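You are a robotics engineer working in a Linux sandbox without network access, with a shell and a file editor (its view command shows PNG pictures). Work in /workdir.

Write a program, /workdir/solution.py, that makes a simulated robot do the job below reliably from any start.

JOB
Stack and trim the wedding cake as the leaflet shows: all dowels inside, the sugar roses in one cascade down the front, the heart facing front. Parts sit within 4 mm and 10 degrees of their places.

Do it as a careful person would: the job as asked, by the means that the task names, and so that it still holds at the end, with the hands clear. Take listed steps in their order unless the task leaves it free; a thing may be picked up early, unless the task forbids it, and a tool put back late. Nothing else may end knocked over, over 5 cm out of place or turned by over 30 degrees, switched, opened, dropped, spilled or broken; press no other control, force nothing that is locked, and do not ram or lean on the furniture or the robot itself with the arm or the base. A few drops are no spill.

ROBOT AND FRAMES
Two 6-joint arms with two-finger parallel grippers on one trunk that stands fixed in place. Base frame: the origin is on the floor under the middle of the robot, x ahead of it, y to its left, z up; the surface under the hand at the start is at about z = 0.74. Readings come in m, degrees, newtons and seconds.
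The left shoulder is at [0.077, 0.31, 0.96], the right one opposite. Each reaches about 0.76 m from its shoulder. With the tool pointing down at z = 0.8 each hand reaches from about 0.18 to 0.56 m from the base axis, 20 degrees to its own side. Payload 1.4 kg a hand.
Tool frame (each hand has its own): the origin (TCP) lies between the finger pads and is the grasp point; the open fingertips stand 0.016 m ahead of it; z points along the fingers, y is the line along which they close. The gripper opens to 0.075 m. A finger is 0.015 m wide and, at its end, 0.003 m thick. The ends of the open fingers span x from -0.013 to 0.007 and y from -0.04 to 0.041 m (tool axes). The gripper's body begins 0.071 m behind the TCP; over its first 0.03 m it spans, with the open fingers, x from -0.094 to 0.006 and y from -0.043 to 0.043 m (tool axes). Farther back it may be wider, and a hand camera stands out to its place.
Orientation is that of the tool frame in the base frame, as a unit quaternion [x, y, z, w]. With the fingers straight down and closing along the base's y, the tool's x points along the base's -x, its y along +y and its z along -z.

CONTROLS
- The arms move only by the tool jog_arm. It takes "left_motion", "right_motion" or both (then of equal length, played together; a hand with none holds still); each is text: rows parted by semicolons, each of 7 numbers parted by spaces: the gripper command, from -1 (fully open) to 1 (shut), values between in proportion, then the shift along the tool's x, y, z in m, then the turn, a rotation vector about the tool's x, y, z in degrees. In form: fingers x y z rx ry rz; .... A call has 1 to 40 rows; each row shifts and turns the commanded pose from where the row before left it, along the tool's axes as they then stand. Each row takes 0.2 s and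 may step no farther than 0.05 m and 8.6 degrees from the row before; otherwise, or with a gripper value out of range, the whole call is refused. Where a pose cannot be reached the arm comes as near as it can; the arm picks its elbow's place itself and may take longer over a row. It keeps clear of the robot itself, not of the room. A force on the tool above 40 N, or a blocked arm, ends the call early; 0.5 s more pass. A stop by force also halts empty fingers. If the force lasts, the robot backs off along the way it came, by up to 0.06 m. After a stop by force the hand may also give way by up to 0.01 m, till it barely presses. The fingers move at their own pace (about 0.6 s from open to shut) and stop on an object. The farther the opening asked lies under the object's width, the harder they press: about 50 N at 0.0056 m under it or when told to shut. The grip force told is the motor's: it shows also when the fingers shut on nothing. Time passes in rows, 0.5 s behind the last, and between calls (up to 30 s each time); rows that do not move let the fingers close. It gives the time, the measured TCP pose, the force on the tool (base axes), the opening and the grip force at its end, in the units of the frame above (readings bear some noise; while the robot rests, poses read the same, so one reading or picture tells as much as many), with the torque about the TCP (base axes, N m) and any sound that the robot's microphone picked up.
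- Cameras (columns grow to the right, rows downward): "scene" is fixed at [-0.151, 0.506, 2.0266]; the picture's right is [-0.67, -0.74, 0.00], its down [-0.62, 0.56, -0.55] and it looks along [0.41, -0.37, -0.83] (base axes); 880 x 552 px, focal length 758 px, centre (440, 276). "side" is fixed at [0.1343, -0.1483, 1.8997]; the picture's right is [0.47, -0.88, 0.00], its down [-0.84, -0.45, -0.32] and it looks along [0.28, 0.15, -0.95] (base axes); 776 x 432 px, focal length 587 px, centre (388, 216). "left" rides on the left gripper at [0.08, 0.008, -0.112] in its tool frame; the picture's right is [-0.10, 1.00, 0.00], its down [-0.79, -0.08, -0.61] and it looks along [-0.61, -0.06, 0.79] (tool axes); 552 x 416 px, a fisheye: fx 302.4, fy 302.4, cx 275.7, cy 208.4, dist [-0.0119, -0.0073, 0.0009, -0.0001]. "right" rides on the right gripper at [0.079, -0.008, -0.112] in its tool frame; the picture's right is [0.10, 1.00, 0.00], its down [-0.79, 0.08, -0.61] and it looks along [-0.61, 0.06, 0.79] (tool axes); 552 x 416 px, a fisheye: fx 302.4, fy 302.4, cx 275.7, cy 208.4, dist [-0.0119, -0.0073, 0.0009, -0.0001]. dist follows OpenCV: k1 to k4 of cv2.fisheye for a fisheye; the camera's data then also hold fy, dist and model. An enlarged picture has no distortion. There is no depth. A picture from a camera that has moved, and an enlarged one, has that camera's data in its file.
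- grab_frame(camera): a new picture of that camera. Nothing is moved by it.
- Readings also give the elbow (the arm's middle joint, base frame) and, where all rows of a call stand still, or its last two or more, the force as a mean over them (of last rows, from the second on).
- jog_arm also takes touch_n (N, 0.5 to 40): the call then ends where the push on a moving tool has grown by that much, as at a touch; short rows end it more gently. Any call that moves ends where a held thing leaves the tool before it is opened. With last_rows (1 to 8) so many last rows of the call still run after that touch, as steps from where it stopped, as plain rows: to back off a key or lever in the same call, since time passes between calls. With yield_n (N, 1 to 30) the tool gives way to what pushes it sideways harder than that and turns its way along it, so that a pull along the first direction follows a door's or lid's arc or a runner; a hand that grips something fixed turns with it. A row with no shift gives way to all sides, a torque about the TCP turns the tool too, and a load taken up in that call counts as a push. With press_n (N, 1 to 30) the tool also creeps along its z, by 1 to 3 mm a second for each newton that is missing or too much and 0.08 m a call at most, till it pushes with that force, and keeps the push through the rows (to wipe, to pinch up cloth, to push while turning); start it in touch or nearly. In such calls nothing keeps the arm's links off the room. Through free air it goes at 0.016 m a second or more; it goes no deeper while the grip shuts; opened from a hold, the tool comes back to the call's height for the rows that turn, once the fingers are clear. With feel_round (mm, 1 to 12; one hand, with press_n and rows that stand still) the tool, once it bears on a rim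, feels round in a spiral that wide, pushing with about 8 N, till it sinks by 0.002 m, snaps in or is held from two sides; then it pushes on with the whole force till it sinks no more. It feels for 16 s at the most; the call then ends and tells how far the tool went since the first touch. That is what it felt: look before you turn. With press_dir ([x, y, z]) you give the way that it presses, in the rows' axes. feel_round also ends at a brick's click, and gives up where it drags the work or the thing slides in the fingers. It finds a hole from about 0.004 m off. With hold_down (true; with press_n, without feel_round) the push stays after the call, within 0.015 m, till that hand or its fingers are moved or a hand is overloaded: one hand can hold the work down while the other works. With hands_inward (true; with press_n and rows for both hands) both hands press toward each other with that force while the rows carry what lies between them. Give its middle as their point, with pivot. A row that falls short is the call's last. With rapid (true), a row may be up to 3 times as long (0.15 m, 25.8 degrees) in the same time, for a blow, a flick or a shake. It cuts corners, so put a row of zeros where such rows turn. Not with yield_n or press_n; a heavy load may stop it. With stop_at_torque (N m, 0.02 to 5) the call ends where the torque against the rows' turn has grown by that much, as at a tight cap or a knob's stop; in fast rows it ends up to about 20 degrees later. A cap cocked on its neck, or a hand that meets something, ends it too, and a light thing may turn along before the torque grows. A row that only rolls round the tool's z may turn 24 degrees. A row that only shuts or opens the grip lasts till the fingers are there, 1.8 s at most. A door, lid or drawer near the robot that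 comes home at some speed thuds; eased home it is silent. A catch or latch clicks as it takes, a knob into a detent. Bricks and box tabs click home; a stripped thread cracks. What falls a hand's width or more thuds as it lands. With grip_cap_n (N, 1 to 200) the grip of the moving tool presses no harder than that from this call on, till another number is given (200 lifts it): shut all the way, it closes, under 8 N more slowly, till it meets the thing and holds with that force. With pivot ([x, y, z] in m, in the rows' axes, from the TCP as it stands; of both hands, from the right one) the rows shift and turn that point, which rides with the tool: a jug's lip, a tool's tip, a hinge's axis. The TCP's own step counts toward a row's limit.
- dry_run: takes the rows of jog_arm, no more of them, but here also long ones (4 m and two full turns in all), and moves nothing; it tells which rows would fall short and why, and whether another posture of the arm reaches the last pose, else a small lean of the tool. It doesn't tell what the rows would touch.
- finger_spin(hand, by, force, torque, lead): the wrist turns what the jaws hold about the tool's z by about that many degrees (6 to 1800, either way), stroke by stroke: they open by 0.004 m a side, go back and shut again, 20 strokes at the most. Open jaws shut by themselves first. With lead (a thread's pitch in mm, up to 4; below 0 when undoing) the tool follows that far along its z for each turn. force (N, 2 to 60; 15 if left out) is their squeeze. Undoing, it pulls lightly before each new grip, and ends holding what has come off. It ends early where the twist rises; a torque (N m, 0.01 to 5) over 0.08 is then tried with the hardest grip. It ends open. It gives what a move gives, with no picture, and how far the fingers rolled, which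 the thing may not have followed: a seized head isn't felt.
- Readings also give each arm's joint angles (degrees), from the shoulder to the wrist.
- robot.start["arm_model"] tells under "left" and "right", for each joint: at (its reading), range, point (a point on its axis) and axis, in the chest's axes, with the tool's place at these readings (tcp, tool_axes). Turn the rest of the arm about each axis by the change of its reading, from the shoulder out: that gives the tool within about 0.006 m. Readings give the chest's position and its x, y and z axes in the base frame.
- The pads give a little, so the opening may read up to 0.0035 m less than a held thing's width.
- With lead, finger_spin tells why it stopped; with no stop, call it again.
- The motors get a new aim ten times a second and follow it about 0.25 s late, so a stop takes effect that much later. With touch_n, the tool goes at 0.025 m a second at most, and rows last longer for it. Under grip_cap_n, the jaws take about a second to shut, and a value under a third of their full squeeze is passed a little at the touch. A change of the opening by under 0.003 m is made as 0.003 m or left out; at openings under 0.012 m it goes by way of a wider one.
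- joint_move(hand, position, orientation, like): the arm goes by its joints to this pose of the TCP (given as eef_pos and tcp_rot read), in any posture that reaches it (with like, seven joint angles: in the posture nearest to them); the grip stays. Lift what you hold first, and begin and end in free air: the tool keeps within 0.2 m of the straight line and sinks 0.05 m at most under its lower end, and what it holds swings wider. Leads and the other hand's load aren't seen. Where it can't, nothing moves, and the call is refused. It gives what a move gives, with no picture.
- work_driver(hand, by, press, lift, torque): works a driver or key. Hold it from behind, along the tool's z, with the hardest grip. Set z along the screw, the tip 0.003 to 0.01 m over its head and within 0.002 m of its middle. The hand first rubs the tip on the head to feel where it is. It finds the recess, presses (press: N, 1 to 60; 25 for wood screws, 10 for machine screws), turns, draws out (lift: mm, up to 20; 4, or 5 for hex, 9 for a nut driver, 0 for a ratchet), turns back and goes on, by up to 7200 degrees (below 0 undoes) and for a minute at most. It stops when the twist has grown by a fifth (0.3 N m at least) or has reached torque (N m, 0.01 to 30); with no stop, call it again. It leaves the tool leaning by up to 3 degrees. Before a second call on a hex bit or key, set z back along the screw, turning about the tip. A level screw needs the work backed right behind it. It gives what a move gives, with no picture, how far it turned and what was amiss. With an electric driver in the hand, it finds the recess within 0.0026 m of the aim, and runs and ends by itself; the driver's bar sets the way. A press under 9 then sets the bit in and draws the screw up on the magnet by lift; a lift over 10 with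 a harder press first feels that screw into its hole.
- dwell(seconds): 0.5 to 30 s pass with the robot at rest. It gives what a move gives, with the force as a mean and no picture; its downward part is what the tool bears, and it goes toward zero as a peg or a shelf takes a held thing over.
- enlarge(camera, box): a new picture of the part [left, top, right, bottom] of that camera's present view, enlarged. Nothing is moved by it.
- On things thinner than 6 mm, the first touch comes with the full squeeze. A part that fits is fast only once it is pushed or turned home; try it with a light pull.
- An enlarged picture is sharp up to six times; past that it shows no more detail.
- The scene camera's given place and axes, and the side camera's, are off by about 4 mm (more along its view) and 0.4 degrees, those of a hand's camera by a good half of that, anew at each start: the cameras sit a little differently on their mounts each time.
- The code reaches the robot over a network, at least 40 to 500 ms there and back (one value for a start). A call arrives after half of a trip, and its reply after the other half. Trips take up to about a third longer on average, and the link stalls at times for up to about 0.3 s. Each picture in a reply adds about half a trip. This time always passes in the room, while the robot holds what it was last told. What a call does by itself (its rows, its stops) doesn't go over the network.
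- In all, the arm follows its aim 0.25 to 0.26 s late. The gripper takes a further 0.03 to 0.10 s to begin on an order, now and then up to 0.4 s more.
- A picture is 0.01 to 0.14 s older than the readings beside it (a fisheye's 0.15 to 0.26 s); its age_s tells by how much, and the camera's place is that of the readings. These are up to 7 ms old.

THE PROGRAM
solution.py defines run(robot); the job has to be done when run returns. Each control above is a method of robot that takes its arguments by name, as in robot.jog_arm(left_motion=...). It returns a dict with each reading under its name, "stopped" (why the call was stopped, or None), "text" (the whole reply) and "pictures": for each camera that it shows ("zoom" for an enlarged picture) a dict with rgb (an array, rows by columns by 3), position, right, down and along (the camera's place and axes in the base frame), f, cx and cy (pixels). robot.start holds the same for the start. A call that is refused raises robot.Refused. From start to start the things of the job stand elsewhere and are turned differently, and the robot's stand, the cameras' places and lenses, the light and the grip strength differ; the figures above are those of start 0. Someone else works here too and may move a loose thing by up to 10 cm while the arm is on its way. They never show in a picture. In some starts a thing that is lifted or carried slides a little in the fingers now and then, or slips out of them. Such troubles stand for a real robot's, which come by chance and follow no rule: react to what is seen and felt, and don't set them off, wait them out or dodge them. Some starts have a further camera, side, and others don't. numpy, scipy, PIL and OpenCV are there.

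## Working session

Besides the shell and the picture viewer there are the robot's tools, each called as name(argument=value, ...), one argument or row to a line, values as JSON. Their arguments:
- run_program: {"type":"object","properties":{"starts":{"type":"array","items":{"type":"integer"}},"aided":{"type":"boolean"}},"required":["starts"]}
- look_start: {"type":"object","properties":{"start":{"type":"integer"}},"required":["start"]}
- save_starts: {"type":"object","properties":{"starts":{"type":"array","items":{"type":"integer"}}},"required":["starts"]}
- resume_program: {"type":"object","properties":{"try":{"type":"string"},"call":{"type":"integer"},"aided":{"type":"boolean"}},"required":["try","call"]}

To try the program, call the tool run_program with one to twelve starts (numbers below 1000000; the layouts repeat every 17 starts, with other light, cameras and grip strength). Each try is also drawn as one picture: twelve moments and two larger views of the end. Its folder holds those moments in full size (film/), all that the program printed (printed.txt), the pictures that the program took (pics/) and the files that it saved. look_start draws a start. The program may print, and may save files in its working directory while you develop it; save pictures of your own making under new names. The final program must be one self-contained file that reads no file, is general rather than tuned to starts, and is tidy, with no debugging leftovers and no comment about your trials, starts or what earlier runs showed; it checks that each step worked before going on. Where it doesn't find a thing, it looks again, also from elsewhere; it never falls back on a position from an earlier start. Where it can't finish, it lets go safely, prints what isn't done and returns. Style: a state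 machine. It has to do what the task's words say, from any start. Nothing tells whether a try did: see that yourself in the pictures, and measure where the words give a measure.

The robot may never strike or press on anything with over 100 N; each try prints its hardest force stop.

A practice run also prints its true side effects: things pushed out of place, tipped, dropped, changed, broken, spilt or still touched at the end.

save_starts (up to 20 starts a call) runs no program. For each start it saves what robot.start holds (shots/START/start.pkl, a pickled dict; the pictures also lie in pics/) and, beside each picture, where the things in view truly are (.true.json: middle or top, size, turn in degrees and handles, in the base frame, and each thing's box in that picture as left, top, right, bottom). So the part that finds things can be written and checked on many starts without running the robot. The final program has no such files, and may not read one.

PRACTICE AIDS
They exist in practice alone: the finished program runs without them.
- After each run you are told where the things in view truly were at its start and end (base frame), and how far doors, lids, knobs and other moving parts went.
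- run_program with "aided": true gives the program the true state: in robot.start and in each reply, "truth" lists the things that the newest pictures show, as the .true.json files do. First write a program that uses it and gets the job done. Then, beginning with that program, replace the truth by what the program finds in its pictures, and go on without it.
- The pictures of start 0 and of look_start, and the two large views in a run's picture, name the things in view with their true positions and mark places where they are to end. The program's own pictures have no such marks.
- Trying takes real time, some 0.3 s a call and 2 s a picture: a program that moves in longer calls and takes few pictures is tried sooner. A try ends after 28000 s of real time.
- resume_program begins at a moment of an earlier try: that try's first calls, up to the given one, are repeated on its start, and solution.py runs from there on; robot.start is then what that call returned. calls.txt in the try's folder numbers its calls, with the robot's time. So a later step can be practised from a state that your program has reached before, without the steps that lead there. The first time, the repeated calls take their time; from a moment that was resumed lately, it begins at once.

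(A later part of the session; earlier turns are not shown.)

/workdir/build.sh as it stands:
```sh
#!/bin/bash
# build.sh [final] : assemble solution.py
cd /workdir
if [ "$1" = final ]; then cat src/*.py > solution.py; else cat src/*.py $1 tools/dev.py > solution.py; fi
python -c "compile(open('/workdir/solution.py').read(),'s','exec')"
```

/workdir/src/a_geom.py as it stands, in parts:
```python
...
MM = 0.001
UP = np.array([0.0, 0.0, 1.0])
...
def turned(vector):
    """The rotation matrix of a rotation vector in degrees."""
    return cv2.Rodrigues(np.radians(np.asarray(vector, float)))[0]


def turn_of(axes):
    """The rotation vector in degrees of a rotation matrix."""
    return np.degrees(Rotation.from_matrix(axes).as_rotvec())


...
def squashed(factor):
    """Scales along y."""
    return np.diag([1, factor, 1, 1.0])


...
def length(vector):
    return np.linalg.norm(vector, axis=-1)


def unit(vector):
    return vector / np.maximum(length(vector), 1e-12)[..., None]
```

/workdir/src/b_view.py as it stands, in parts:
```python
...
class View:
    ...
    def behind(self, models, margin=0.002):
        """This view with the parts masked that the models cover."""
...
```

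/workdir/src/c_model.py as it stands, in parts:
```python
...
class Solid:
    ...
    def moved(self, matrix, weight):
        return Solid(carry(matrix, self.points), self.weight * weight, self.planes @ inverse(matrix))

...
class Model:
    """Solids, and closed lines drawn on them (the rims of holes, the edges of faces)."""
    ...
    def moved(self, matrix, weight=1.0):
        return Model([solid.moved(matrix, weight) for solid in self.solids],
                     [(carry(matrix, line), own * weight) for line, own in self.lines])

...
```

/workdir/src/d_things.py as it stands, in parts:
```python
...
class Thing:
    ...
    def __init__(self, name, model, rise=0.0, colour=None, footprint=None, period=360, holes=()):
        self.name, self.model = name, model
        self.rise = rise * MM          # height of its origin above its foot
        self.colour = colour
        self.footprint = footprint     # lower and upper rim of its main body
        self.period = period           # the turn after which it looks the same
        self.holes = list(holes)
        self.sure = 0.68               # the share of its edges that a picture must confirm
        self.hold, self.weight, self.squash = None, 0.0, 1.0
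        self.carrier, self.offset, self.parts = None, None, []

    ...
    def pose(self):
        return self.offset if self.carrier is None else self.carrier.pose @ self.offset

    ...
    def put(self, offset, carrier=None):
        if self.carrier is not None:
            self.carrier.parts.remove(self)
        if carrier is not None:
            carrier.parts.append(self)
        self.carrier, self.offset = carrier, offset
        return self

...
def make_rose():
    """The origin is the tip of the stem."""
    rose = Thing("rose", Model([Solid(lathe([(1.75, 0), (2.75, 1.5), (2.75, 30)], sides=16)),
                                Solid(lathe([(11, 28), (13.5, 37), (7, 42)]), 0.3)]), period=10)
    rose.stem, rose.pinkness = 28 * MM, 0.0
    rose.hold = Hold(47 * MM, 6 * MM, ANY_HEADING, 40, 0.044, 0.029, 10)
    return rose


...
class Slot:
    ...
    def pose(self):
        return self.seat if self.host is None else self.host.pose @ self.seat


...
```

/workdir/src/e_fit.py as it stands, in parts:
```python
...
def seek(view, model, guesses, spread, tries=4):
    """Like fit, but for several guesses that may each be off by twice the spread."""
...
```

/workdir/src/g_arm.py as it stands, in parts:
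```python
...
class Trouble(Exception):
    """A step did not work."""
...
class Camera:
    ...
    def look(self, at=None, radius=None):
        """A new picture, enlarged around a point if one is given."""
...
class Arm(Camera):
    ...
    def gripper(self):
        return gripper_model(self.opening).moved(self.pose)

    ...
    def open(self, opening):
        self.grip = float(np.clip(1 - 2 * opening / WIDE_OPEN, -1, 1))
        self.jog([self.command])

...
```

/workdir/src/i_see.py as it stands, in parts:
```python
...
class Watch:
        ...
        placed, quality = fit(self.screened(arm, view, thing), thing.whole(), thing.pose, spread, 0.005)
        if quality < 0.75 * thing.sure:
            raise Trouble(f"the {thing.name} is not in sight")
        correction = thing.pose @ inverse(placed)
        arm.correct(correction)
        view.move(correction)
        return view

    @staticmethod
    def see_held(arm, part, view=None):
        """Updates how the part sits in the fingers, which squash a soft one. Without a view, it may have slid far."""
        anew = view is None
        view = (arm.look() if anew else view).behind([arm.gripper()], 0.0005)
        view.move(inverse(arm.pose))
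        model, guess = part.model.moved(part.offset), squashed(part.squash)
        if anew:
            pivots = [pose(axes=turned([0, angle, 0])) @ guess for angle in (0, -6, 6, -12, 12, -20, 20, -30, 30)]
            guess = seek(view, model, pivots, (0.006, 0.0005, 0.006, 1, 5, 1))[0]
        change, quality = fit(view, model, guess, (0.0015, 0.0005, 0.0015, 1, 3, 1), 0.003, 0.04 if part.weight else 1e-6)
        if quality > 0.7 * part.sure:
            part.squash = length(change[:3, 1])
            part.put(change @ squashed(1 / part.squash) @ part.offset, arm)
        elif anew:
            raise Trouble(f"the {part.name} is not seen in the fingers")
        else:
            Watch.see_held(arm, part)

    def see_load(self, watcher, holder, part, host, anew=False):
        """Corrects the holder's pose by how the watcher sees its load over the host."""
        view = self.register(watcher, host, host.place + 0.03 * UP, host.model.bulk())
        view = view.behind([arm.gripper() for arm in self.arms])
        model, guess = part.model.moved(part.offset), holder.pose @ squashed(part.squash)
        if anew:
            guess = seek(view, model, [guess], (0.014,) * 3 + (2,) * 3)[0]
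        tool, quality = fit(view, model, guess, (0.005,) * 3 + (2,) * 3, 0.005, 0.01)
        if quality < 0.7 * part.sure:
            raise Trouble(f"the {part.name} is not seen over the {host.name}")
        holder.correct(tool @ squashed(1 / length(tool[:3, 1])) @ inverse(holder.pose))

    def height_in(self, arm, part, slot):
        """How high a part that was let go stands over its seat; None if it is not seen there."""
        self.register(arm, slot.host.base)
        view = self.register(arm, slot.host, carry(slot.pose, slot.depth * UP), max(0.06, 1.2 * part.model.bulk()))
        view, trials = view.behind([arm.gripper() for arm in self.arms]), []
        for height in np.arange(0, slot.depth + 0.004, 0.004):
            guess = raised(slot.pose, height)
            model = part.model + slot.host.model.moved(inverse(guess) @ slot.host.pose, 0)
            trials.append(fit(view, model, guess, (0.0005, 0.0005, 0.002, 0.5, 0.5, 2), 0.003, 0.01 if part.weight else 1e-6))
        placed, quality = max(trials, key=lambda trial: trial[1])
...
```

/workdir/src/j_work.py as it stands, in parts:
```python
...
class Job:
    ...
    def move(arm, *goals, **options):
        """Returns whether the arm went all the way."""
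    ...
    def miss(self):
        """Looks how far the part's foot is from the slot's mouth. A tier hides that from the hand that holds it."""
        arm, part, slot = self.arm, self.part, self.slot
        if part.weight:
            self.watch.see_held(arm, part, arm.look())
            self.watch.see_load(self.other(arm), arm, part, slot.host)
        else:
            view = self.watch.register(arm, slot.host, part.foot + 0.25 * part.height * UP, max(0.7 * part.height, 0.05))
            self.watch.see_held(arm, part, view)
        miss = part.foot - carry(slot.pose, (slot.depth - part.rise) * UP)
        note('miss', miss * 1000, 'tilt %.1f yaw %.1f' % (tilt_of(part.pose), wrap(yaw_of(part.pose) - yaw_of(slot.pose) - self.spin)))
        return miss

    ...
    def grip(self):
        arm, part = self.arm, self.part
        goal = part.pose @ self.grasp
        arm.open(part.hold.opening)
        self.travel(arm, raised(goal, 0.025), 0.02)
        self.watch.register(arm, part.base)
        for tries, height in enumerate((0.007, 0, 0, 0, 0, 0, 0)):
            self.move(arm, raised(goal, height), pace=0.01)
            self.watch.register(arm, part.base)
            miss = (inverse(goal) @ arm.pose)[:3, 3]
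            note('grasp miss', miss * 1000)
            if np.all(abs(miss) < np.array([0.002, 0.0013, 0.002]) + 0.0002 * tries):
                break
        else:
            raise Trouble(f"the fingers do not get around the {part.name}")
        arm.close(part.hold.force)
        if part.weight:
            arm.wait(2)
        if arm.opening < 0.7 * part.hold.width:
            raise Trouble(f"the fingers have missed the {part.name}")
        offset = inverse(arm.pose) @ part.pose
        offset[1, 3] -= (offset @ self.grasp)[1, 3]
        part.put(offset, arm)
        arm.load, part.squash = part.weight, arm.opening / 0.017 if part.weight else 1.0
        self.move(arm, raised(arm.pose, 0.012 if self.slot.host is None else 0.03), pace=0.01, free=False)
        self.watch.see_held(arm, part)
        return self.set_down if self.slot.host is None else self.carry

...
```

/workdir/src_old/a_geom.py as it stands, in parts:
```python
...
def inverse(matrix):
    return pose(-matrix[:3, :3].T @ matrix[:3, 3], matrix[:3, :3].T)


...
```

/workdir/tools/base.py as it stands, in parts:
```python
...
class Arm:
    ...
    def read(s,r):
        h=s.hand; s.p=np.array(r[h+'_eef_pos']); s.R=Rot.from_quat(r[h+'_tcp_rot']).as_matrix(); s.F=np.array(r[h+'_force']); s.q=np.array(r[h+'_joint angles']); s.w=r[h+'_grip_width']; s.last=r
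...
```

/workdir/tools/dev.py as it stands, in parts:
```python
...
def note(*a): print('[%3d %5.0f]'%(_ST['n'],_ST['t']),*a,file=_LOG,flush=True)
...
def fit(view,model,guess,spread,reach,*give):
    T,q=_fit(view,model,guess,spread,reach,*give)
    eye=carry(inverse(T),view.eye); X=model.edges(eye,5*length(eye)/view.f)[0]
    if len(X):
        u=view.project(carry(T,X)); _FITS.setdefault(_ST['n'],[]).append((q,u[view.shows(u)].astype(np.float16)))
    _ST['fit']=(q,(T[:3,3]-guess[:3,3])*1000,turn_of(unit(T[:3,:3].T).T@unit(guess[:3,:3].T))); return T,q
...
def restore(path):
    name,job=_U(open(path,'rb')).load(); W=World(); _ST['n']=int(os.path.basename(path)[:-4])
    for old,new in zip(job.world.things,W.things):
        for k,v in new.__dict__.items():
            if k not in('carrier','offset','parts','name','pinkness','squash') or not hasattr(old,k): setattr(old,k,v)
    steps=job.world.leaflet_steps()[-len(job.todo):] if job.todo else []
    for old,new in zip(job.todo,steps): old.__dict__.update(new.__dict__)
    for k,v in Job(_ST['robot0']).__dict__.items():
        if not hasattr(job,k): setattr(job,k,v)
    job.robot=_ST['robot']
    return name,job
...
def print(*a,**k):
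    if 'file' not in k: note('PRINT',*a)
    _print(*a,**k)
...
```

```bash
cd /workdir && cut -c1-150 runs/025_start6/log.txt | grep -v "register\|  go\|=====" | cut -c1-140 | awk 'NR<40 || NR>92'
```

```text
[259   270] heights [0.  1.7 1.3 1.  0.9 0.5 1.6 1.8 2.1] best 0.35 at 41.6 yaw -0.0
[259   270] plan small tier True right 0.2 [-52.8  32. ] 90
[262   277] locate right small tier q 0.96 [-5.5  7.1  9.3] [ 0.7  0.1 -0.4] at [ 371.6 -364.1  796. ] -8.2 corr [-2.9  0.8 -2.6] [ 0.5  1.2
[267   282] grasp miss [-4.9  0.3 -6.1]
[269   283] grasp miss [-1.  -1.2  0.3]
[270   285] close right w 15.7 6.0
[273   290] see_held small tier q 0.97 [-0.3  0.   1.3] [ 0.1 -0.3  0.3] sq 0.852 off [ 0.4 -0.3 18.8] lean 32.2
[275   296] see_held small tier q 0.95 [-0. -0.  0.] [-0. -0.  0.] sq 0.852 off [ 0.2 -0.2 19.1] lean 32.0
[278   300] locate left large tier q 0.96 [ 1.8  1.2 -1.5] [-1.7  1.5  1.2] at [396.7 -42.7 850. ] 0.4 corr [  2.2  17.2 -11.7] [-1.2  3.9  
[279   300] see_load small tier q 0.90 [-0.  0. -0.] [-0.  -0.   0.1] corr [-4.4  2.8 -5.3] [-0.   2.5  0.1]
[281   302] see_held small tier q 0.93 [0.1 0.1 0.2] [0.1 0.1 0. ] sq 0.853 off [ 0.1 -0.2 19.3] lean 32.1
[282   302] see_load small tier q 0.95 [-0.1 -0.  -0.3] [ 0.1 -0.1 -0.4] corr [-4.5  2.8 -5.5] [0.2 2.4 0.5]
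[282   302] miss [-0.5  0.9 13.5] tilt 0.3 yaw -0.5
[284   304] see_held small tier q 0.90 [-0.   0.   0.1] [0.  0.1 0.1] sq 0.854 off [ 0.  -0.1 19.4] lean 32.2
[285   304] see_load small tier q 0.92 [-0.1 -0.  -0.1] [-0.  -0.1  0.7] corr [-4.6  2.8 -5.6] [-0.1  2.3 -0.1]
[285   304] miss [-0.6  0.   3.6] tilt 0.4 yaw 0.4
[287   306] see_held small tier q 0.89 [ 0.1 -0.  -0. ] [ 0.  -0.1  0.1] sq 0.853 off [ 0.1 -0.1 19.4] lean 32.0
[288   306] see_load small tier q 0.90 [-0.1 -0.2  0. ] [0.  0.1 0.4] corr [-4.7  2.6 -5.6] [-0.4  2.4 -0.4]
[288   306] miss [ 0.5 -0.1 -1.6] tilt 0.5 yaw 0.5
[293   310] heights [9.6 4.5 4.  3.5 2.9 2.  1.6 1.4 1.2] best 0.96 at 0.0 yaw -0.1
[293   310] plan blue rose True right 5.3 [-6.1 40. ] -20
[296   320] locate right flower block q 0.60 [ 3.6 -2.4 -4.5] [-0.5  0.5  0.8] at [ 516.4 -290.7  768. ] 14.5 corr [-4.2  3.  -4.1] [-0.9  1
[301   325] grasp miss [-3.5  0.4 -5.6]
[303   326] grasp miss [ 1.8 -1.2  0.6]
[304   328] close right w 29.0 13.9
[306   330] see_held blue rose q 0.78 [0.  0.  0.1] [-0.3  0.   0.2] sq 1.000 off [-2.7  0.6 44.6] lean 35.0
[308   335] see_held blue rose q 0.49 [-0. -0. -0.] [-0.1  0.1  0.1] sq 1.000 off [-9.9  3.3 46. ] lean 41.9
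[309   335] locate right large tier q 0.95 [ 1.4 -1.   0.1] [3.1 0.8 0.1] at [396.7 -42.7 850. ] 0.4 corr [-0.4  2.4 -2.8] [ 0.9 -0.9 -0.5]
[312   337] see_held blue rose q 0.82 [ 0.1 -0.2 -0.4] [-0.3  0.1  0.4] sq 1.000 off [-9.4  3.4 45.8] lean 42.0
[312   337] miss [-3.   1.6 10.2] tilt 0.6 yaw -0.1
[314   339] see_held blue rose q 0.86 [ 0.3 -0.1 -0.6] [-0.1  0.1  0. ] sq 1.000 off [-8.9  3.2 45.5] lean 42.1
[314   339] miss [-1.3 -0.2  2.8] tilt 0.7 yaw -0.1
[316   341] see_held blue rose q 0.86 [ 0.2 -0.  -0.4] [-0.1 -0.1 -0. ] sq 1.000 off [-8.4  3.1 45.4] lean 42.0
[316   341] miss [-1.3 -1.8  2.8] tilt 0.5 yaw -0.0
[318   342] see_held blue rose q 0.84 [ 0.1 -0.  -0.2] [-0.1 -0.  -0. ] sq 1.000 off [-8.2  3.1 45.3] lean 42.0
[318   342] miss [-0.3 -0.1  4.5] tilt 0.8 yaw 0.0
[320   344] see_held blue rose q 0.63 [ 0.1 -0.  -0.4] [ 0.   0.7 -0.1] sq 1.000 off [-7.9  2.9 45.1] lean 42.7
[320   344] miss [-1.1 -0.5 -8.3] tilt 1.0 yaw 0.0
[323   346] see_held blue rose q 0.54 [-0. -0. -0.] [ 0.2  0.1 -0. ] sq 1.000 off [-10.8   4.5  55.5] lean 12.7
[399   422] plan pink rose True right 1.1 [ 3.9 40. ] 20
[401   427] locate right flower block q 0.94 [ 3.7  1.1 -2.5] [-2.2 -1.5  0.2] at [ 519.2 -291.7  768. ] 14.1 corr [-1.9  0.2 -3.6] [-0.6  1
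[406   431] grasp miss [-5.   0.8 -5.6]
[408   432] grasp miss [1.4 0.4 0.4]
[409   434] close right w 29.0 13.3
[411   436] see_held pink rose q 0.70 [ 0. -0. -0.] [-0.1  0.1  0.1] sq 1.000 off [-10.9   1.8  46.2] lean 41.2
[413   441] see_held pink rose q 0.81 [-0.  -0.   0.1] [-0.  -0.2  0.1] sq 1.000 off [-7.3  1.2 44.9] lean 40.0
[414   441] locate right large tier q 0.94 [-8.3 -1.5  7.2] [ 1.8  1.2 -0.6] at [396.7 -42.7 850. ] 0.4 corr [-2.5 -0.2 -5.3] [ 0.3  0.9 -1.
[417   443] see_held pink rose q 0.85 [-0.  -0.  -0.3] [ 0.1 -0.  -0. ] sq 1.000 off [-7.2  1.2 44.7] lean 40.0
[417   443] miss [-1.8 -1.5  9.6] tilt 0.9 yaw 0.0
[419   445] see_held pink rose q 0.83 [ 0.2 -0.  -0.4] [0.2 0.1 0. ] sq 1.000 off [-6.7  1.1 44.5] lean 40.0
[419   445] miss [0.1 1.7 5.2] tilt 0.6 yaw -0.0
[421   446] see_held pink rose q 0.81 [ 0.3 -0.  -0.5] [ 0.1 -0.1  0.1] sq 1.000 off [-6.2  1.  44.3] lean 39.9
[421   446] miss [-0.7  0.9  3.9] tilt 0.5 yaw -0.1
[423   448] see_held pink rose q 0.79 [ 0.2  0.  -0.4] [ 0.1 -0.1  0.1] sq 1.000 off [-5.8  0.9 44.1] lean 39.8
[423   448] miss [-0.7  0.1  3.7] tilt 0.5 yaw -0.3
[425   449] see_held pink rose q 0.60 [ 0.3 -0.1 -0.6] [0.  0.4 0.1] sq 1.000 off [-5.2  0.9 43.9] lean 40.1
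[425   449] miss [-1.5 -0.8 -9. ] tilt 1.2 yaw -0.4
[428   451] see_held TROUBLE the pink rose is not seen in the fingers q 0.46 [0. 0. 0.] [-0.1 -0.   0. ]
[428   451] see_held TROUBLE the pink rose is not seen in the fingers q 0.46 [0. 0. 0.] [-0.1 -0.   0. ]
[428   451] PRINT In step 'seat': the pink rose is not seen in the fingers.
[428   451] PRINT In step 'recover': dev.
[428   451] PRINT Not done: pink rose on the medium tier, blue rose on the medium tier, heart on the small tier.
[428   451] cpu 11
```

```bash
cd /workdir && python tools/ov.py 025_start6 4 400 303 306 308 312 318 320 322 323 326 327 423 425
```

```text
(no output)
```

View /workdir/my/m1.png

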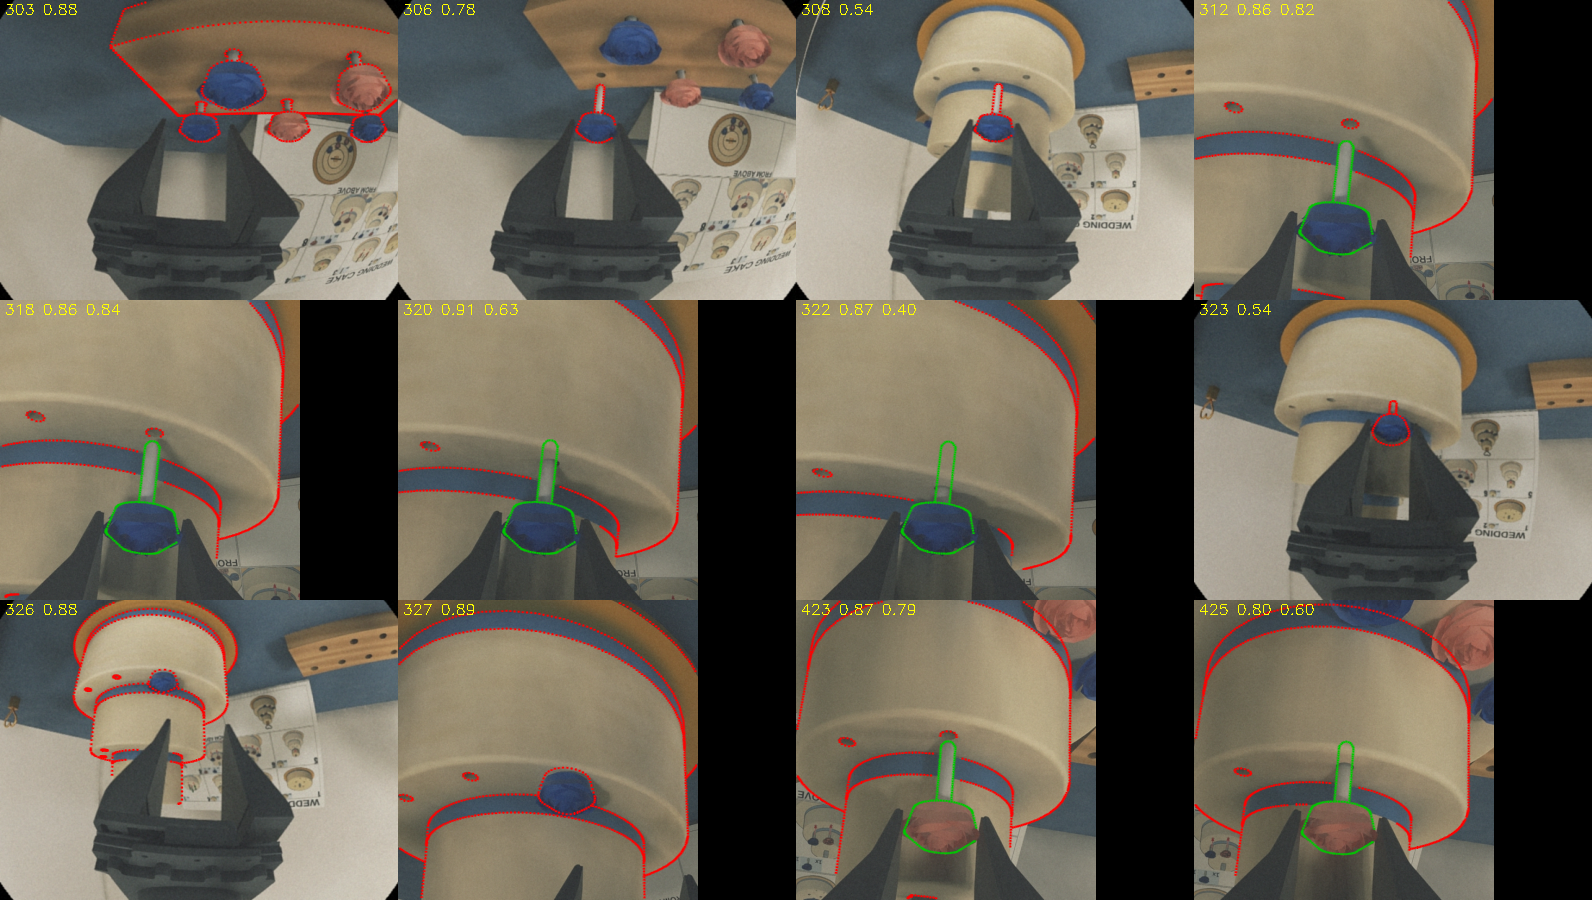

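```bash
cd /workdir && python - <<'EOF'
s=open('src/i_see.py').read()
old=s[s.index("    @staticmethod\n    def see_held"):s.index("    def see_load")]
new='''    @staticmethod
    def see_held(arm, part, view=None, host=None):
        """Updates how the part sits in the fingers, which squash a soft one.

        The distance of a slim part hardly shows, so each fit begins from how it was gripped, unless it has clearly slid.
        """
        if view is None:
            view = arm.look() if part.weight else arm.look(part.foot + 0.4 * part.height * UP, 0.8 * part.height)
        view = view.behind([arm.gripper()], 0.0005)
        view.move(inverse(arm.pose))
        model, guess = part.model.moved(part.gripped), squashed(part.squash)
        cover = Model() if host is None else Model(host.model.solids[:1]).moved(inverse(arm.pose) @ host.pose, 0)

        def settle(start):
            return fit(view, model + cover, start, (0.0015, 0.0005, 0.0015, 1, 3, 1), 0.003, 0.04 if part.weight else 1e-6)

        change, quality = settle(guess)
        slid = bool(part.weight)
        if quality < 0.85:
            pivots = [pose(axes=turned([0, angle, 0])) @ guess for angle in (0, -6, 6, -12, 12, -20, 20, -30, 30)]
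            trial = settle(seek(view, model, pivots, (0.006, 0.0005, 0.006, 1, 5, 1))[0])
            if trial[1] > quality + 0.13:
                note('SLID', quality, trial[1])
                change, quality, slid = *trial, True
        _ST['fit'] = (quality, change[:3, 3] * 1000, turn_of(unit(change[:3, :3].T).T))  # note(
        if quality < 0.7 * part.sure:
            raise Trouble(f"the {part.name} is not seen in the fingers")
        part.squash = length(change[:3, 1])
        part.put(change @ squashed(1 / part.squash) @ part.gripped, arm)
        if slid:
            part.gripped = part.offset

'''
s=s.replace(old,new)
open('src/i_see.py','w').write(s)
s=open('src/j_work.py').read()
s=s.replace("self.watch.see_held(arm, part, arm.look())","self.watch.see_held(arm, part)")
s=s.replace("self.watch.see_held(arm, part, view)","self.watch.see_held(arm, part, view, slot.host)")
s=s.replace("""        offset = inverse(arm.pose) @ part.pose
        offset[1, 3] -= (offset @ self.grasp)[1, 3]
        part.put(offset, arm)
""","""        part.gripped = inverse(arm.pose) @ part.pose
        part.gripped[1, 3] -= (part.gripped @ self.grasp)[1, 3]
        part.put(part.gripped, arm)
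""")
open('src/j_work.py','w').write(s)
s=open('src/d_things.py').read()
s=s.replace("self.hold, self.weight, self.squash = None, 0.0, 1.0","self.hold, self.weight = None, 0.0\n        self.gripped, self.squash = None, 1.0")
open('src/d_things.py','w').write(s)
s=open('tools/dev.py').read()
s=s.replace("'pinkness','squash')","'pinkness','squash','gripped')")
open('tools/dev.py','w').write(s)
EOF
cat tools/pl.py; ls runs/025_start6/ck | sort -n | tr '\n' ' '
```

```text
exec(open('/workdir/tools/s1.py').read().split("if __name__")[0])
np.set_printoptions(precision=0)
class FR:
    def __init__(s,n): s.start=pickle.load(open('/workdir/shots/%d/start.pkl'%n,'rb'))
SV=pickle.load(open('/workdir/my/survey.pkl','rb'))
CAKE=[(.45,-.1),(.4,.1),(.45,-.1),(.4,-.1),(.45,-.1),(.45,-.1),(.4,-.05),(.4,.05),(.45,-.1),(.45,-.05),(.4,.05),(.45,-.1),(.45,-.1),(.4,-.05),(.45,-.05),(.5,0),(.45,0)]
def world(n):
    W=World(); R=FR(n); tp=true_poses(n); W.large.put(upright([*CAKE[n],0.85]))
    for key in ('medium','small','rack','block','heart'):
        th=getattr(W,key)
        if key in tp: th.put(upright([*tp[key][0][:2],TABLE+th.rise],tp[key][1]))
        else:
            T,q=max((SV[n,c,key] for c in('scene','side')),key=lambda x:x[1])
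            if q<0.6:
                r=[t for t in truth(n) if 'rose' in t['name']]; print('block?',q,[(t['name'][:4],t['centre'],t['yaw']) for t in r])
            th.put(upright([*T[:2,3],TABLE+th.rise],yaw_of(T)))
    for r,c in zip(W.roses,'blue pink blue blue pink'.split()): r.name=c+' rose'
    fn='/workdir/my/leaf%d.npy'%n
    if not os.path.exists(fn): np.save(fn,max((find_leaflet(View(R.start['pictures'][c]),W.leaflet,W.large.place) for c in('scene','side')),key=lambda t:t[1])[0])
    W.leaflet.put(np.load(fn)); return W,[Arm(R,'left'),Arm(R,'right')]
if __name__=='__main__':
  for n in map(int,sys.argv[1:]) if len(sys.argv)>1 else range(17):
    W,A=world(n); line='%2d'%n; t0=time.time(); S=W.leaflet_steps()
    for a in A: a.opening=0.014
    for slot in S:
      for leg in range(2):
        P=best_move(W,A,W.spare(slot.kind) if leg==0 else [P.part],slot); c=P.cost
        if P.cost>3 and leg==0 and 'dowel' not in slot.kind:
            stops=free_spots(W,P.part) if not slot.let_go else [[s for s in S[S.index(slot)+1:] if s.kind==slot.kind and s.host is slot.host]]
            P=plan_detour(W,A,P.part,slot,stops,min(P.cost-1.5,20)) or P
        end=P.slot.pose@upright((0,0,0),P.spin)@P.grasp
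        if 'dowel' in slot.kind: line+=' %s%.1f'%(P.arm.name[0],P.cost)
        else: line+=' |%s %s%.1f %.0f>%.0f/%.0f'%(slot.kind[0] if P.slot is slot else '(%.0f %s)'%(c,(P.slot.pose[:2,3]-P.part.place[:2])*100),P.arm.name[0],P.cost,heading_and_lean(P.part.pose@P.grasp)[0],*heading_and_lean(end))
        if not slot.let_go and np.isfinite(P.cost) and P.slot is slot:
            T,c=plan_watch(W,A[1-A.index(P.arm)],slot,P.arm,end); line+=' w%.1f@%.0f'%(c,heading_and_lean(T)[0])
        P.part.put(P.slot.seat,P.slot.host)
        if P.slot is slot: break
    print(line,'%.0fs'%(time.time()-t0))
255.pkl 257.pkl 259.pkl 262.pkl 273.pkl 282.pkl 285.pkl 288.pkl 291.pkl 293.pkl 296.pkl 306.pkl 312.pkl 318.pkl 320.pkl 323.pkl 325.pkl 327.pkl 329.pkl 339.pkl 345.pkl 349.pkl 351.pkl 354.pkl 356.pkl 358.pkl 360.pkl 370.pkl 376.pkl 380.pkl 384.pkl 390.pkl 392.pkl 395.pkl 397.pkl 399.pkl 401.pkl 411.pkl 417.pkl 423.pkl 425.pkl 428.pkl 
```

```bash
cd /workdir && sed -i 's/if not slot.let_go else/if not slot.is_hole else/; s/if not slot.let_go and np/if not slot.is_hole and np/' tools/pl.py && python - <<'EOF'
s=open('/workdir/tools/pl.py').read()
s=s.replace("    for a in A: a.opening=0.014\n","    for a in A: a.opening=0.014\n    if os.environ.get('RH'):\n        for r in W.roses: r.hold=r.hold._replace(height=float(os.environ['RH'].split(',')[0])*MM,short=float(os.environ['RH'].split(',')[1])*MM)\n")
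s=s.replace("    print(line,","    if os.environ.get('RH'): line=' |'.join(x for x in line.split(' |') if x[0] in 'bp(' and 'w' not in x)\n    print(line,")
open('/workdir/tools/pl.py','w').write(s)
EOF
./build.sh; (RH=47,6 python tools/pl.py 0 1 3 6 9 15 16 > my/a.txt &  RH=43,6 python tools/pl.py 0 1 3 6 9 15 16 > my/b.txt; wait); cat my/a.txt; echo; cat my/b.txt
```

```text
(inf [0. 0.]) l0.6 45>-60/28 |b r3.1 -6>-40/40 |p r1.2 -6>-20/40 |b r0.8 4>-0/40 |p r1.0 -6>10/40 |b r0.7 -16>50/40 20s
b l0.9 -52>-60/44 |p l0.7 -32>-30/40 |b l1.0 -12>-0/44 |p r1.2 18>10/40 |b r0.6 8>50/40 |(4 [0. 0.]) r1.1 -78>-0/36 20s
(inf [0. 0.]) l0.5 -64>30/28 |b r3.3 -11>-40/40 |p r1.4 -1>-20/40 |b r0.9 -11>-0/40 |p r1.0 -1>10/40 |b r0.7 9>50/40 19s
b r5.0 -6>-40/40 |p r1.4 4>-20/40 |b r0.9 -6>-0/40 |p r1.1 4>10/40 |b r0.7 4>50/40 34s
(inf [0. 0.]) l1.1 -81>45/24 |b r5.0 5>-40/40 |p r1.3 5>-20/40 |b r0.9 -5>-0/40 |p r1.0 -5>10/40 |b r0.7 -15>50/40 38s
b l1.2 -41>-60/48 |p l1.1 -51>-30/48 |b r0.9 -1>0/40 |p r1.0 9>10/40 |b r0.7 -1>50/40 20s
(inf [0. 0.]) l0.7 64>-45/28 |(6 [-19.  23.]) r0.9 6>-0/40 |b l3.4 -10>-60/44 |p r1.4 6>-20/40 |b r0.9 -4>0/40 |p r1.1 -4>10/40 |b r0.7 -4>50/40 18s

(inf [0. 0.]) l0.6 45>-60/28 |b r3.4 -6>-40/40 |p r1.6 -6>-20/44 |b r1.2 4>0/44 |p r1.3 -6>10/44 |b r1.2 -16>50/44 20s
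b l1.2 -52>-60/44 |p l1.2 -32>-30/40 |b l1.3 -12>-0/44 |p r1.5 18>10/44 |b r1.1 8>50/44 |(4 [0. 0.]) r1.1 -78>-0/36 20s
(inf [0. 0.]) l0.5 -64>30/28 |b r3.7 -11>-40/40 |p r1.7 -1>-20/44 |b r1.3 -11>-0/44 |p r1.4 -1>10/44 |b r1.1 9>50/44 19s
b r5.2 -6>-40/40 |p r1.8 4>-20/44 |b r1.3 -6>-0/44 |p r1.4 4>10/44 |b r1.1 4>50/44 33s
(inf [0. 0.]) l1.1 -81>45/24 |b r5.2 5>-40/40 |p r1.7 5>-20/44 |b r1.2 -5>-0/44 |p r1.4 -5>10/44 |b r1.1 -15>50/44 37s
b l1.5 -41>-60/48 |p l1.3 -51>-30/48 |b r1.2 -1>-0/44 |p r1.4 9>10/44 |b r1.1 -1>50/44 21s
(inf [0. 0.]) l0.7 64>-45/28 |b l7.1 -34>-60/64 |p r1.8 6>-20/44 |b r1.3 -4>-0/44 |p r1.4 -4>10/44 |b r1.1 -4>50/44 18s
```

```bash
cd /workdir && sed -i 's/Hold(47 \* MM, 6 \* MM/Hold(45 * MM, 6 * MM/' src/d_things.py && ./build.sh && echo /workdir/runs/025_start6/ck/293.pkl > resume.txt
```

```text
(no output)
```

resume_program(
  try="025_start6",
  call=293,
)

```text
start 6: the program ran to its end; ended at 544 s after 205 calls; force stops 0; side effects: none; picture: runs/026_start6/film.png
truly, at the start (base frame, m): long dowel middle [0.549, 0.301, 0.786], turned -86.0 degrees; long dowel middle [0.552, 0.251, 0.786], turned -86.0 degrees; long dowel middle [0.556, 0.201, 0.786], turned -86.0 degrees; long dowel middle [0.559, 0.151, 0.786], turned -86.0 degrees; medium cake tier middle [0.324, 0.238, 0.786], turned -18.0 degrees; short dowel middle [0.501, 0.272, 0.777], turned -86.0 degrees; short dowel middle [0.504, 0.223, 0.777], turned -86.0 degrees; short dowel middle [0.507, 0.173, 0.777], turned -86.0 degrees; small cake tier middle [0.374, -0.364, 0.78], turned 82.0 degrees; blue sugar rose middle [0.532, -0.226, 0.775], turned -76.0 degrees; pink sugar rose middle [0.546, -0.285, 0.775], turned -76.0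 degrees; blue sugar rose middle [0.56, -0.343, 0.775], turned -76.0 degrees; pink sugar rose middle [0.487, -0.268, 0.775], turned -76.0 degrees; blue sugar rose middle [0.501, -0.326, 0.775], turned -76.0 degrees; heart topper middle [0.251, -0.439, 0.78], turned 58.0 degrees; sugar flower block middle [0.52, -0.291, 0.754], turned -76.0 degrees
truly, at the end (base frame, m): medium cake tier middle [0.4, -0.05, 0.896], turned -91.0 degrees; short dowel middle [0.386, -0.024, 0.883], turned -135.0 degrees; short dowel middle [0.429, -0.049, 0.883], turned -107.0 degrees; short dowel middle [0.385, -0.074, 0.883], turned -166.0 degrees; small cake tier middle [0.401, -0.05, 0.952], turned -179.0 degrees; blue sugar rose middle [0.363, -0.094, 0.909], turned -32.0 degrees; pink sugar rose middle [0.343, -0.055, 0.909], turned -77.0 degrees; blue sugar rose middle [0.352, 0.023, 0.847], turned -110.0 degrees; pink sugar rose middle [0.322, -0.011, 0.847], turned -100.0 degrees; blue sugar rose middle [0.313, -0.055, 0.847], turned -72.0 degrees; heart topper middle [0.4, -0.049, 1.008], turned -90.0 degrees; sugar flower block middle [0.519, -0.291, 0.754], turned -76.0 degrees; dowel block middle [0.527, 0.224, 0.754], turned -87.0 degrees
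```

```bash
cd /workdir && cut -c1-150 runs/026_start6/log.txt | grep -v "register\|  go\|=====\|grasp miss\|locate" | cut -c1-130 | tail -62
```

```text
[378   406] miss [ 0.4 -0.1 12.6] tilt 0.4 yaw -0.0
[380   408] see_held blue rose q 0.80 [-0.2  0.2 -0.4] [ 0.6  0.8 -0.7] sq 1.000 off [-6.5  2.2 43.2] lean 44.7
[380   408] miss [-0.3 -1.1  2.6] tilt 0.4 yaw 0.1
[382   410] see_held blue rose q 0.82 [-0.1  0.1 -0.5] [ 0.6  0.5 -0.7] sq 1.000 off [-6.3  2.2 43.1] lean 44.4
[382   410] miss [-0.7 -1.1  2.3] tilt 0.7 yaw 0.2
[384   411] see_held blue rose q 0.79 [-0.2  0.1 -0.3] [ 0.5 -0.8 -0.6] sq 1.000 off [-6.5  2.3 43.2] lean 43.0
[384   411] miss [1.2 0.4 4. ] tilt 1.7 yaw 0.1
[386   413] see_held blue rose q 0.82 [-0.2  0.2 -0.4] [ 0.6  0.8 -0.7] sq 1.000 off [-6.5  2.2 43.2] lean 44.7
[386   413] miss [-1.1  1.6  5.1] tilt 1.4 yaw 0.0
[388   414] see_held blue rose q 0.79 [-0.2  0.1 -0.3] [ 0.5 -0.7 -0.6] sq 1.000 off [-6.5  2.3 43.2] lean 43.1
[388   414] miss [1.3 1.1 4.7] tilt 1.4 yaw 0.3
[390   416] see_held blue rose q 0.79 [-0.2  0.2 -0.4] [ 0.6  1.  -0.8] sq 1.000 off [-6.5  2.2 43.2] lean 44.8
[390   416] miss [-2.6  1.4  4. ] tilt 1.7 yaw 0.1
[392   418] see_held blue rose q 0.81 [-0.1  0.1 -0.4] [ 0.5 -0.8 -0.6] sq 1.000 off [-6.4  2.2 43.2] lean 43.0
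[392   418] miss [ 2.  -0.   3.4] tilt 1.7 yaw 0.1
[394   419] see_held blue rose q 0.82 [-0.2  0.2 -0.4] [ 0.6  0.8 -0.7] sq 1.000 off [-6.4  2.2 43.2] lean 44.6
[394   419] miss [-1.3  0.6  4.9] tilt 1.4 yaw -0.1
[396   421] see_held blue rose q 0.80 [-0.2  0.1 -0.4] [ 0.5  0.2 -0.6] sq 1.000 off [-6.5  2.2 43.2] lean 44.0
[396   421] miss [ 0.4 -1.  -7.3] tilt 0.5 yaw -0.1
[398   423] see_held blue rose q 0.72 [-0.2  0.  -0.1] [ 0.2  0.1 -0.2] sq 1.000 off [-6.6  2.4 43.3] lean 43.9
[398   423] miss [  0.2   0.  -17.8] tilt 0.9 yaw -0.0
[402   426] heights [4.9 4.9 1.3 1.1 1.  1.1 2.1 1.6] best 0.49 at 1.8 yaw 0.0
[402   426] plan pink rose True right 1.2 [ 3.7 44. ] 20
[412   439] close right w 29.0 13.0
[414   441] see_held pink rose q 0.81 [-0.2  0.  -0.2] [ 0.1 -0.6 -0.1] sq 1.000 off [-3.8  0.7 43.9] lean 43.6
[416   446] see_held pink rose q 0.91 [-0.2  0.1 -0.3] [-0.  -0.5 -0.3] sq 1.000 off [-3.7  0.6 43.9] lean 43.7
[420   448] see_held pink rose q 0.84 [-0.2  0.1 -0.2] [ 0.1 -0.5 -0.2] sq 1.000 off [-3.8  0.6 43.9] lean 43.7
[420   448] miss [ 0.6  1.9 12.8] tilt 0.1 yaw 0.2
[422   450] see_held pink rose q 0.83 [-0.   0.1 -0.6] [ 0.3 -0.2 -0.2] sq 1.000 off [-3.4  0.5 43.7] lean 44.0
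[422   450] miss [-0.4  0.   4.8] tilt 0.3 yaw 0.1
[424   452] see_held pink rose q 0.81 [-0.   0.  -0.7] [ 0.3  1.  -0.1] sq 1.000 off [-3.3  0.6 43.7] lean 45.2
[424   452] miss [-1.3 -0.4 -7.9] tilt 1.6 yaw 0.2
[426   454] see_held pink rose q 0.66 [-0.2  0.1 -0.3] [ 0.1  0.7 -0.1] sq 1.000 off [-3.7  0.6 43.8] lean 44.9
[426   454] miss [ -0.7  -1.  -19.7] tilt 0.5 yaw 0.3
[430   457] heights [4.2 2.6 1.4 0.9 1.1 1.4 1.  1.1] best 0.42 at 1.4 yaw 0.0
[430   457] plan blue rose True right 0.8 [ 4. 44.] 60
[440   469] close right w 29.0 13.0
[442   471] see_held blue rose q 0.80 [-0.4  0.2 -0.6] [ 1.1  0.3 -1.3] sq 1.000 off [-5.7  0.8 43.6] lean 44.7
[444   476] see_held blue rose q 0.88 [-0.   0.  -1.3] [ 1.2  0.1 -0.9] sq 1.000 off [-4.9  0.9 43.5] lean 44.5
[448   478] see_held blue rose q 0.82 [-0.3 -0.1 -0.7] [ 0.9  0.1 -0.8] sq 1.000 off [-5.5  1.1 43.7] lean 44.5
[448   478] miss [-0.7  0.4 10.4] tilt 0.6 yaw 0.2
[450   479] see_held blue rose q 0.86 [-0.3 -0.1 -0.7] [ 0.9  0.2 -0.8] sq 1.000 off [-5.4  1.1 43.6] lean 44.6
[450   479] miss [-0.4  0.3  5. ] tilt 0.4 yaw 0.4
[452   481] see_held blue rose q 0.73 [-0.5 -0.1 -0.5] [ 0.7  0.3 -0.5] sq 1.000 off [-5.7  1.2 43.7] lean 44.7
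[452   481] miss [-0.5  0.2 -8.2] tilt 0.8 yaw 0.3
[454   483] see_held blue rose q 0.54 [-0.4 -0.1 -0.2] [ 0.3 -0.2 -0.2] sq 1.000 off [-5.9  1.2 44. ] lean 44.2
[454   483] miss [  0.   1. -19.] tilt 1.4 yaw 0.2
[458   486] heights [3.3 3.1 1.6 2.1 1.2 1.3 1.9 1.6] best 0.33 at 1.3 yaw -0.0
[458   486] plan heart True right 4.7 [-121.9   32. ] 0
[478   518] close right w 21.9 9.5
[480   519] see_held heart q 0.83 [-0.6  0.2  0.1] [ 0.1 -0.1  0.1] sq 1.000 off [ 0.2 -4.4 28.7] lean 32.3
[483   530] see_held heart q 0.83 [-0.6  0.2  0.2] [ 0.1 -0.1  0.1] sq 1.000 off [ 0.2 -4.5 28.8] lean 32.3
[487   532] see_held heart q 0.82 [-0.6  0.1  0.1] [ 0.2 -0.1  0.2] sq 1.000 off [ 0.1 -4.5 28.7] lean 32.3
[487   532] miss [-0.7  0.1  4.9] tilt 1.5 yaw -0.2
[489   534] see_held heart q 0.85 [-0.6  0.1  0.3] [0.2 0.  0.3] sq 1.000 off [ 0.1 -4.6 28.8] lean 32.4
[489   534] miss [ 0.7 -0.8  2.3] tilt 0.3 yaw -0.1
[491   535] see_held heart q 0.84 [-0.4  0.1 -0. ] [ 0.1 -0.5  0.3] sq 1.000 off [ 0.1 -4.2 28.7] lean 31.9
[491   535] miss [ 0.2 -0.3 -6.4] tilt 0.2 yaw -0.1
[493   537] see_held heart q 0.82 [-0.4  0.1 -0.1] [ 0.1 -0.5  0.3] sq 1.000 off [ 0.1 -4.2 28.6] lean 31.9
[493   537] miss [ -0.2  -0.1 -21.9] tilt 0.3 yaw -0.1
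[497   540] heights [8.1 6.9 4.7 4.6 3.9 4.1 2.9] best 0.81 at 0.1 yaw 0.3
[498   544] cpu 21
```

```bash
cd /workdir && cut -c1-170 runs/026_start6/log.txt | awk '/plan heart/{f=1} f' | head -50
```

```text
[458   486] plan heart True right 4.7 [-121.9   32. ] 0
[458   486] ===== approach
[459   501]   go right 6 [ 254.2 -429.2  865.2] [-121.9   32. ] err [-0.9 -0.6 -0.1] 0.3 w 38.1
[460   501] locate right heart q 0.89 [ 9.3 14.  20.9] [-0.1 -1.6  1.2] at [ 244.9 -440.5  740. ] 149.3 corr [-4.2  1.6 -0.2] [ 0.   0.8 -1.1]
[460   501] ===== grip
[462   506]   go right 6 [ 247. -437.  794.] [-120.7   32. ] err [-0.5  0.5 -0.8] 0.4 w 44.0
[463   506] register right heart wide q 0.78 [ 0.4 -0.7  0.6] [-0.2 -0.2  0.3]
[464   507]   go right 1 [ 247. -437.  776.] [-120.7   32. ] err [-0.1  0.4 -0.6] 0.1 w 44.0
[465   507] register right heart wide q 0.84 [-0.1 -0.1  0.1] [-0.   0.2  0.1]
[465   507] grasp miss [-3.  -0.4 -5.6]
[466   508]   go right 1 [ 247. -437.  769.] [-120.7   32. ] err [-1.7  0.9 -0.3] 0.5 w 44.0
[467   508] register right heart wide q 0.88 [-0.3 -0.1 -0.1] [0.1 0.2 0.1]
[467   508] grasp miss [ 0.2 -1.8  0. ]
[468   510]   go right 1 [ 247. -437.  769.] [-120.7   32. ] err [-1.1  1.   0.1] 0.4 w 44.0
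[469   510] register right heart wide q 0.88 [-0.  -0.7  0.2] [-0.1 -0.1 -0.1]
[469   510] grasp miss [ 0.8 -1.7 -0.3]
[470   511]   go right 1 [ 247. -437.  769.] [-120.7   32. ] err [ 2.2 -1.1 -0.4] 0.7 w 44.0
[471   511] register right heart wide q 0.84 [ 0.5 -0.2  0.1] [ 0.  -0.1  0.1]
[471   511] grasp miss [0.3 1.9 0.4]
[472   512]   go right 1 [ 247. -437.  769.] [-120.7   32. ] err [ 2.  -0.5  1.6] 0.2 w 44.0
[473   512] register right heart wide q 0.89 [-0.8  1.1  0. ] [-0.   0.1  0.1]
[473   512] grasp miss [-0.9  3.1 -1.3]
[474   514]   go right 1 [ 247. -437.  769.] [-120.7   32. ] err [ 2.5 -1.5  1.1] 0.3 w 44.0
[475   514] register right heart wide q 0.84 [ 0.6 -0.1 -0. ] [-0.  -0.1 -0.1]
[475   514] grasp miss [-0.8  2.4 -0.8]
[476   515]   go right 1 [ 247. -437.  769.] [-120.7   32. ] err [ 0.  -0.6  0.2] 0.2 w 44.0
[477   515] register right heart wide q 0.85 [ 0.  -0.5 -0.2] [ 0.   0.  -0.1]
[477   515] grasp miss [-0.3  0.  -0.3]
[478   518] close right w 21.9 9.5
[479   519]   go right 1 [ 246.4 -436.8  798.9] [-120.8   32.4] err [-0.2  0.8 -0.7] 0.6 w 21.9 F [-0.9  0.  -2.2]
[480   519] see_held heart q 0.83 [-0.6  0.2  0.1] [ 0.1 -0.1  0.1] sq 1.000 off [ 0.2 -4.4 28.7] lean 32.3
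[480   519] ===== carry
[482   530]   go right 6 [ 396.9  -47.2 1045.7] [90.4 32.3] err [-2.5 -0.5 -0.9] 0.6 w 21.9
[483   530] see_held heart q 0.83 [-0.6  0.2  0.2] [ 0.1 -0.1  0.1] sq 1.000 off [ 0.2 -4.5 28.8] lean 32.3
[484   530] locate right large tier q 0.87 [  6.3 -14.6  14.1] [ 0.8 -1.9  0. ] at [396.7 -42.7 850. ] 0.4 corr [-4.2  1.9 -2.9] [-1.3  1.6  0.1]
[485   532]   go right 1 [ 396.9  -47.3 1032.8] [90.5 32.3] err [-0.3 -0.  -5.8] 1.1 w 21.9
[486   532] register right large tier wide q 0.87 [ 0.8 -0.4  1.2] [-0.  -0.2  0. ]
[487   532] register right small tier zoom q 0.92 [-0.1 -0.1  0.1] [ 0.  -0.2  0.1]
[487   532] see_held heart q 0.82 [-0.6  0.1  0.1] [ 0.2 -0.1  0.2] sq 1.000 off [ 0.1 -4.5 28.7] lean 32.3
[487   532] miss [-0.7  0.1  4.9] tilt 1.5 yaw -0.2
[487   532] ===== align
[488   534]   go right 1 [ 396.8  -47.2 1024.7] [90.6 32.3] err [ 1.2 -0.7 -1.6] 0.2 w 21.9
[489   534] register right small tier zoom q 0.89 [ 0.5  0.1 -0. ] [ 0.  -0.1  0.1]
[489   534] see_held heart q 0.85 [-0.6  0.1  0.3] [0.2 0.  0.3] sq 1.000 off [ 0.1 -4.6 28.8] lean 32.4
[489   534] miss [ 0.7 -0.8  2.3] tilt 0.3 yaw -0.1
[489   534] ===== enter
[490   535]   go right 1 [ 396.8  -47.2 1012.8] [90.5 32.2] err [-0.  -0.1  1.5] 0.1 w 21.9 F [4.8 2.  1.7]
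[491   535] register right small tier zoom q 0.91 [-0.3  0.1  0.1] [0.1 0.2 0.1]
[491   535] see_held heart q 0.84 [-0.4  0.1 -0. ] [ 0.1 -0.5  0.3] sq 1.000 off [ 0.1 -4.2 28.7] lean 31.9
[491   535] miss [ 0.2 -0.3 -6.4] tilt 0.2 yaw -0.1
```

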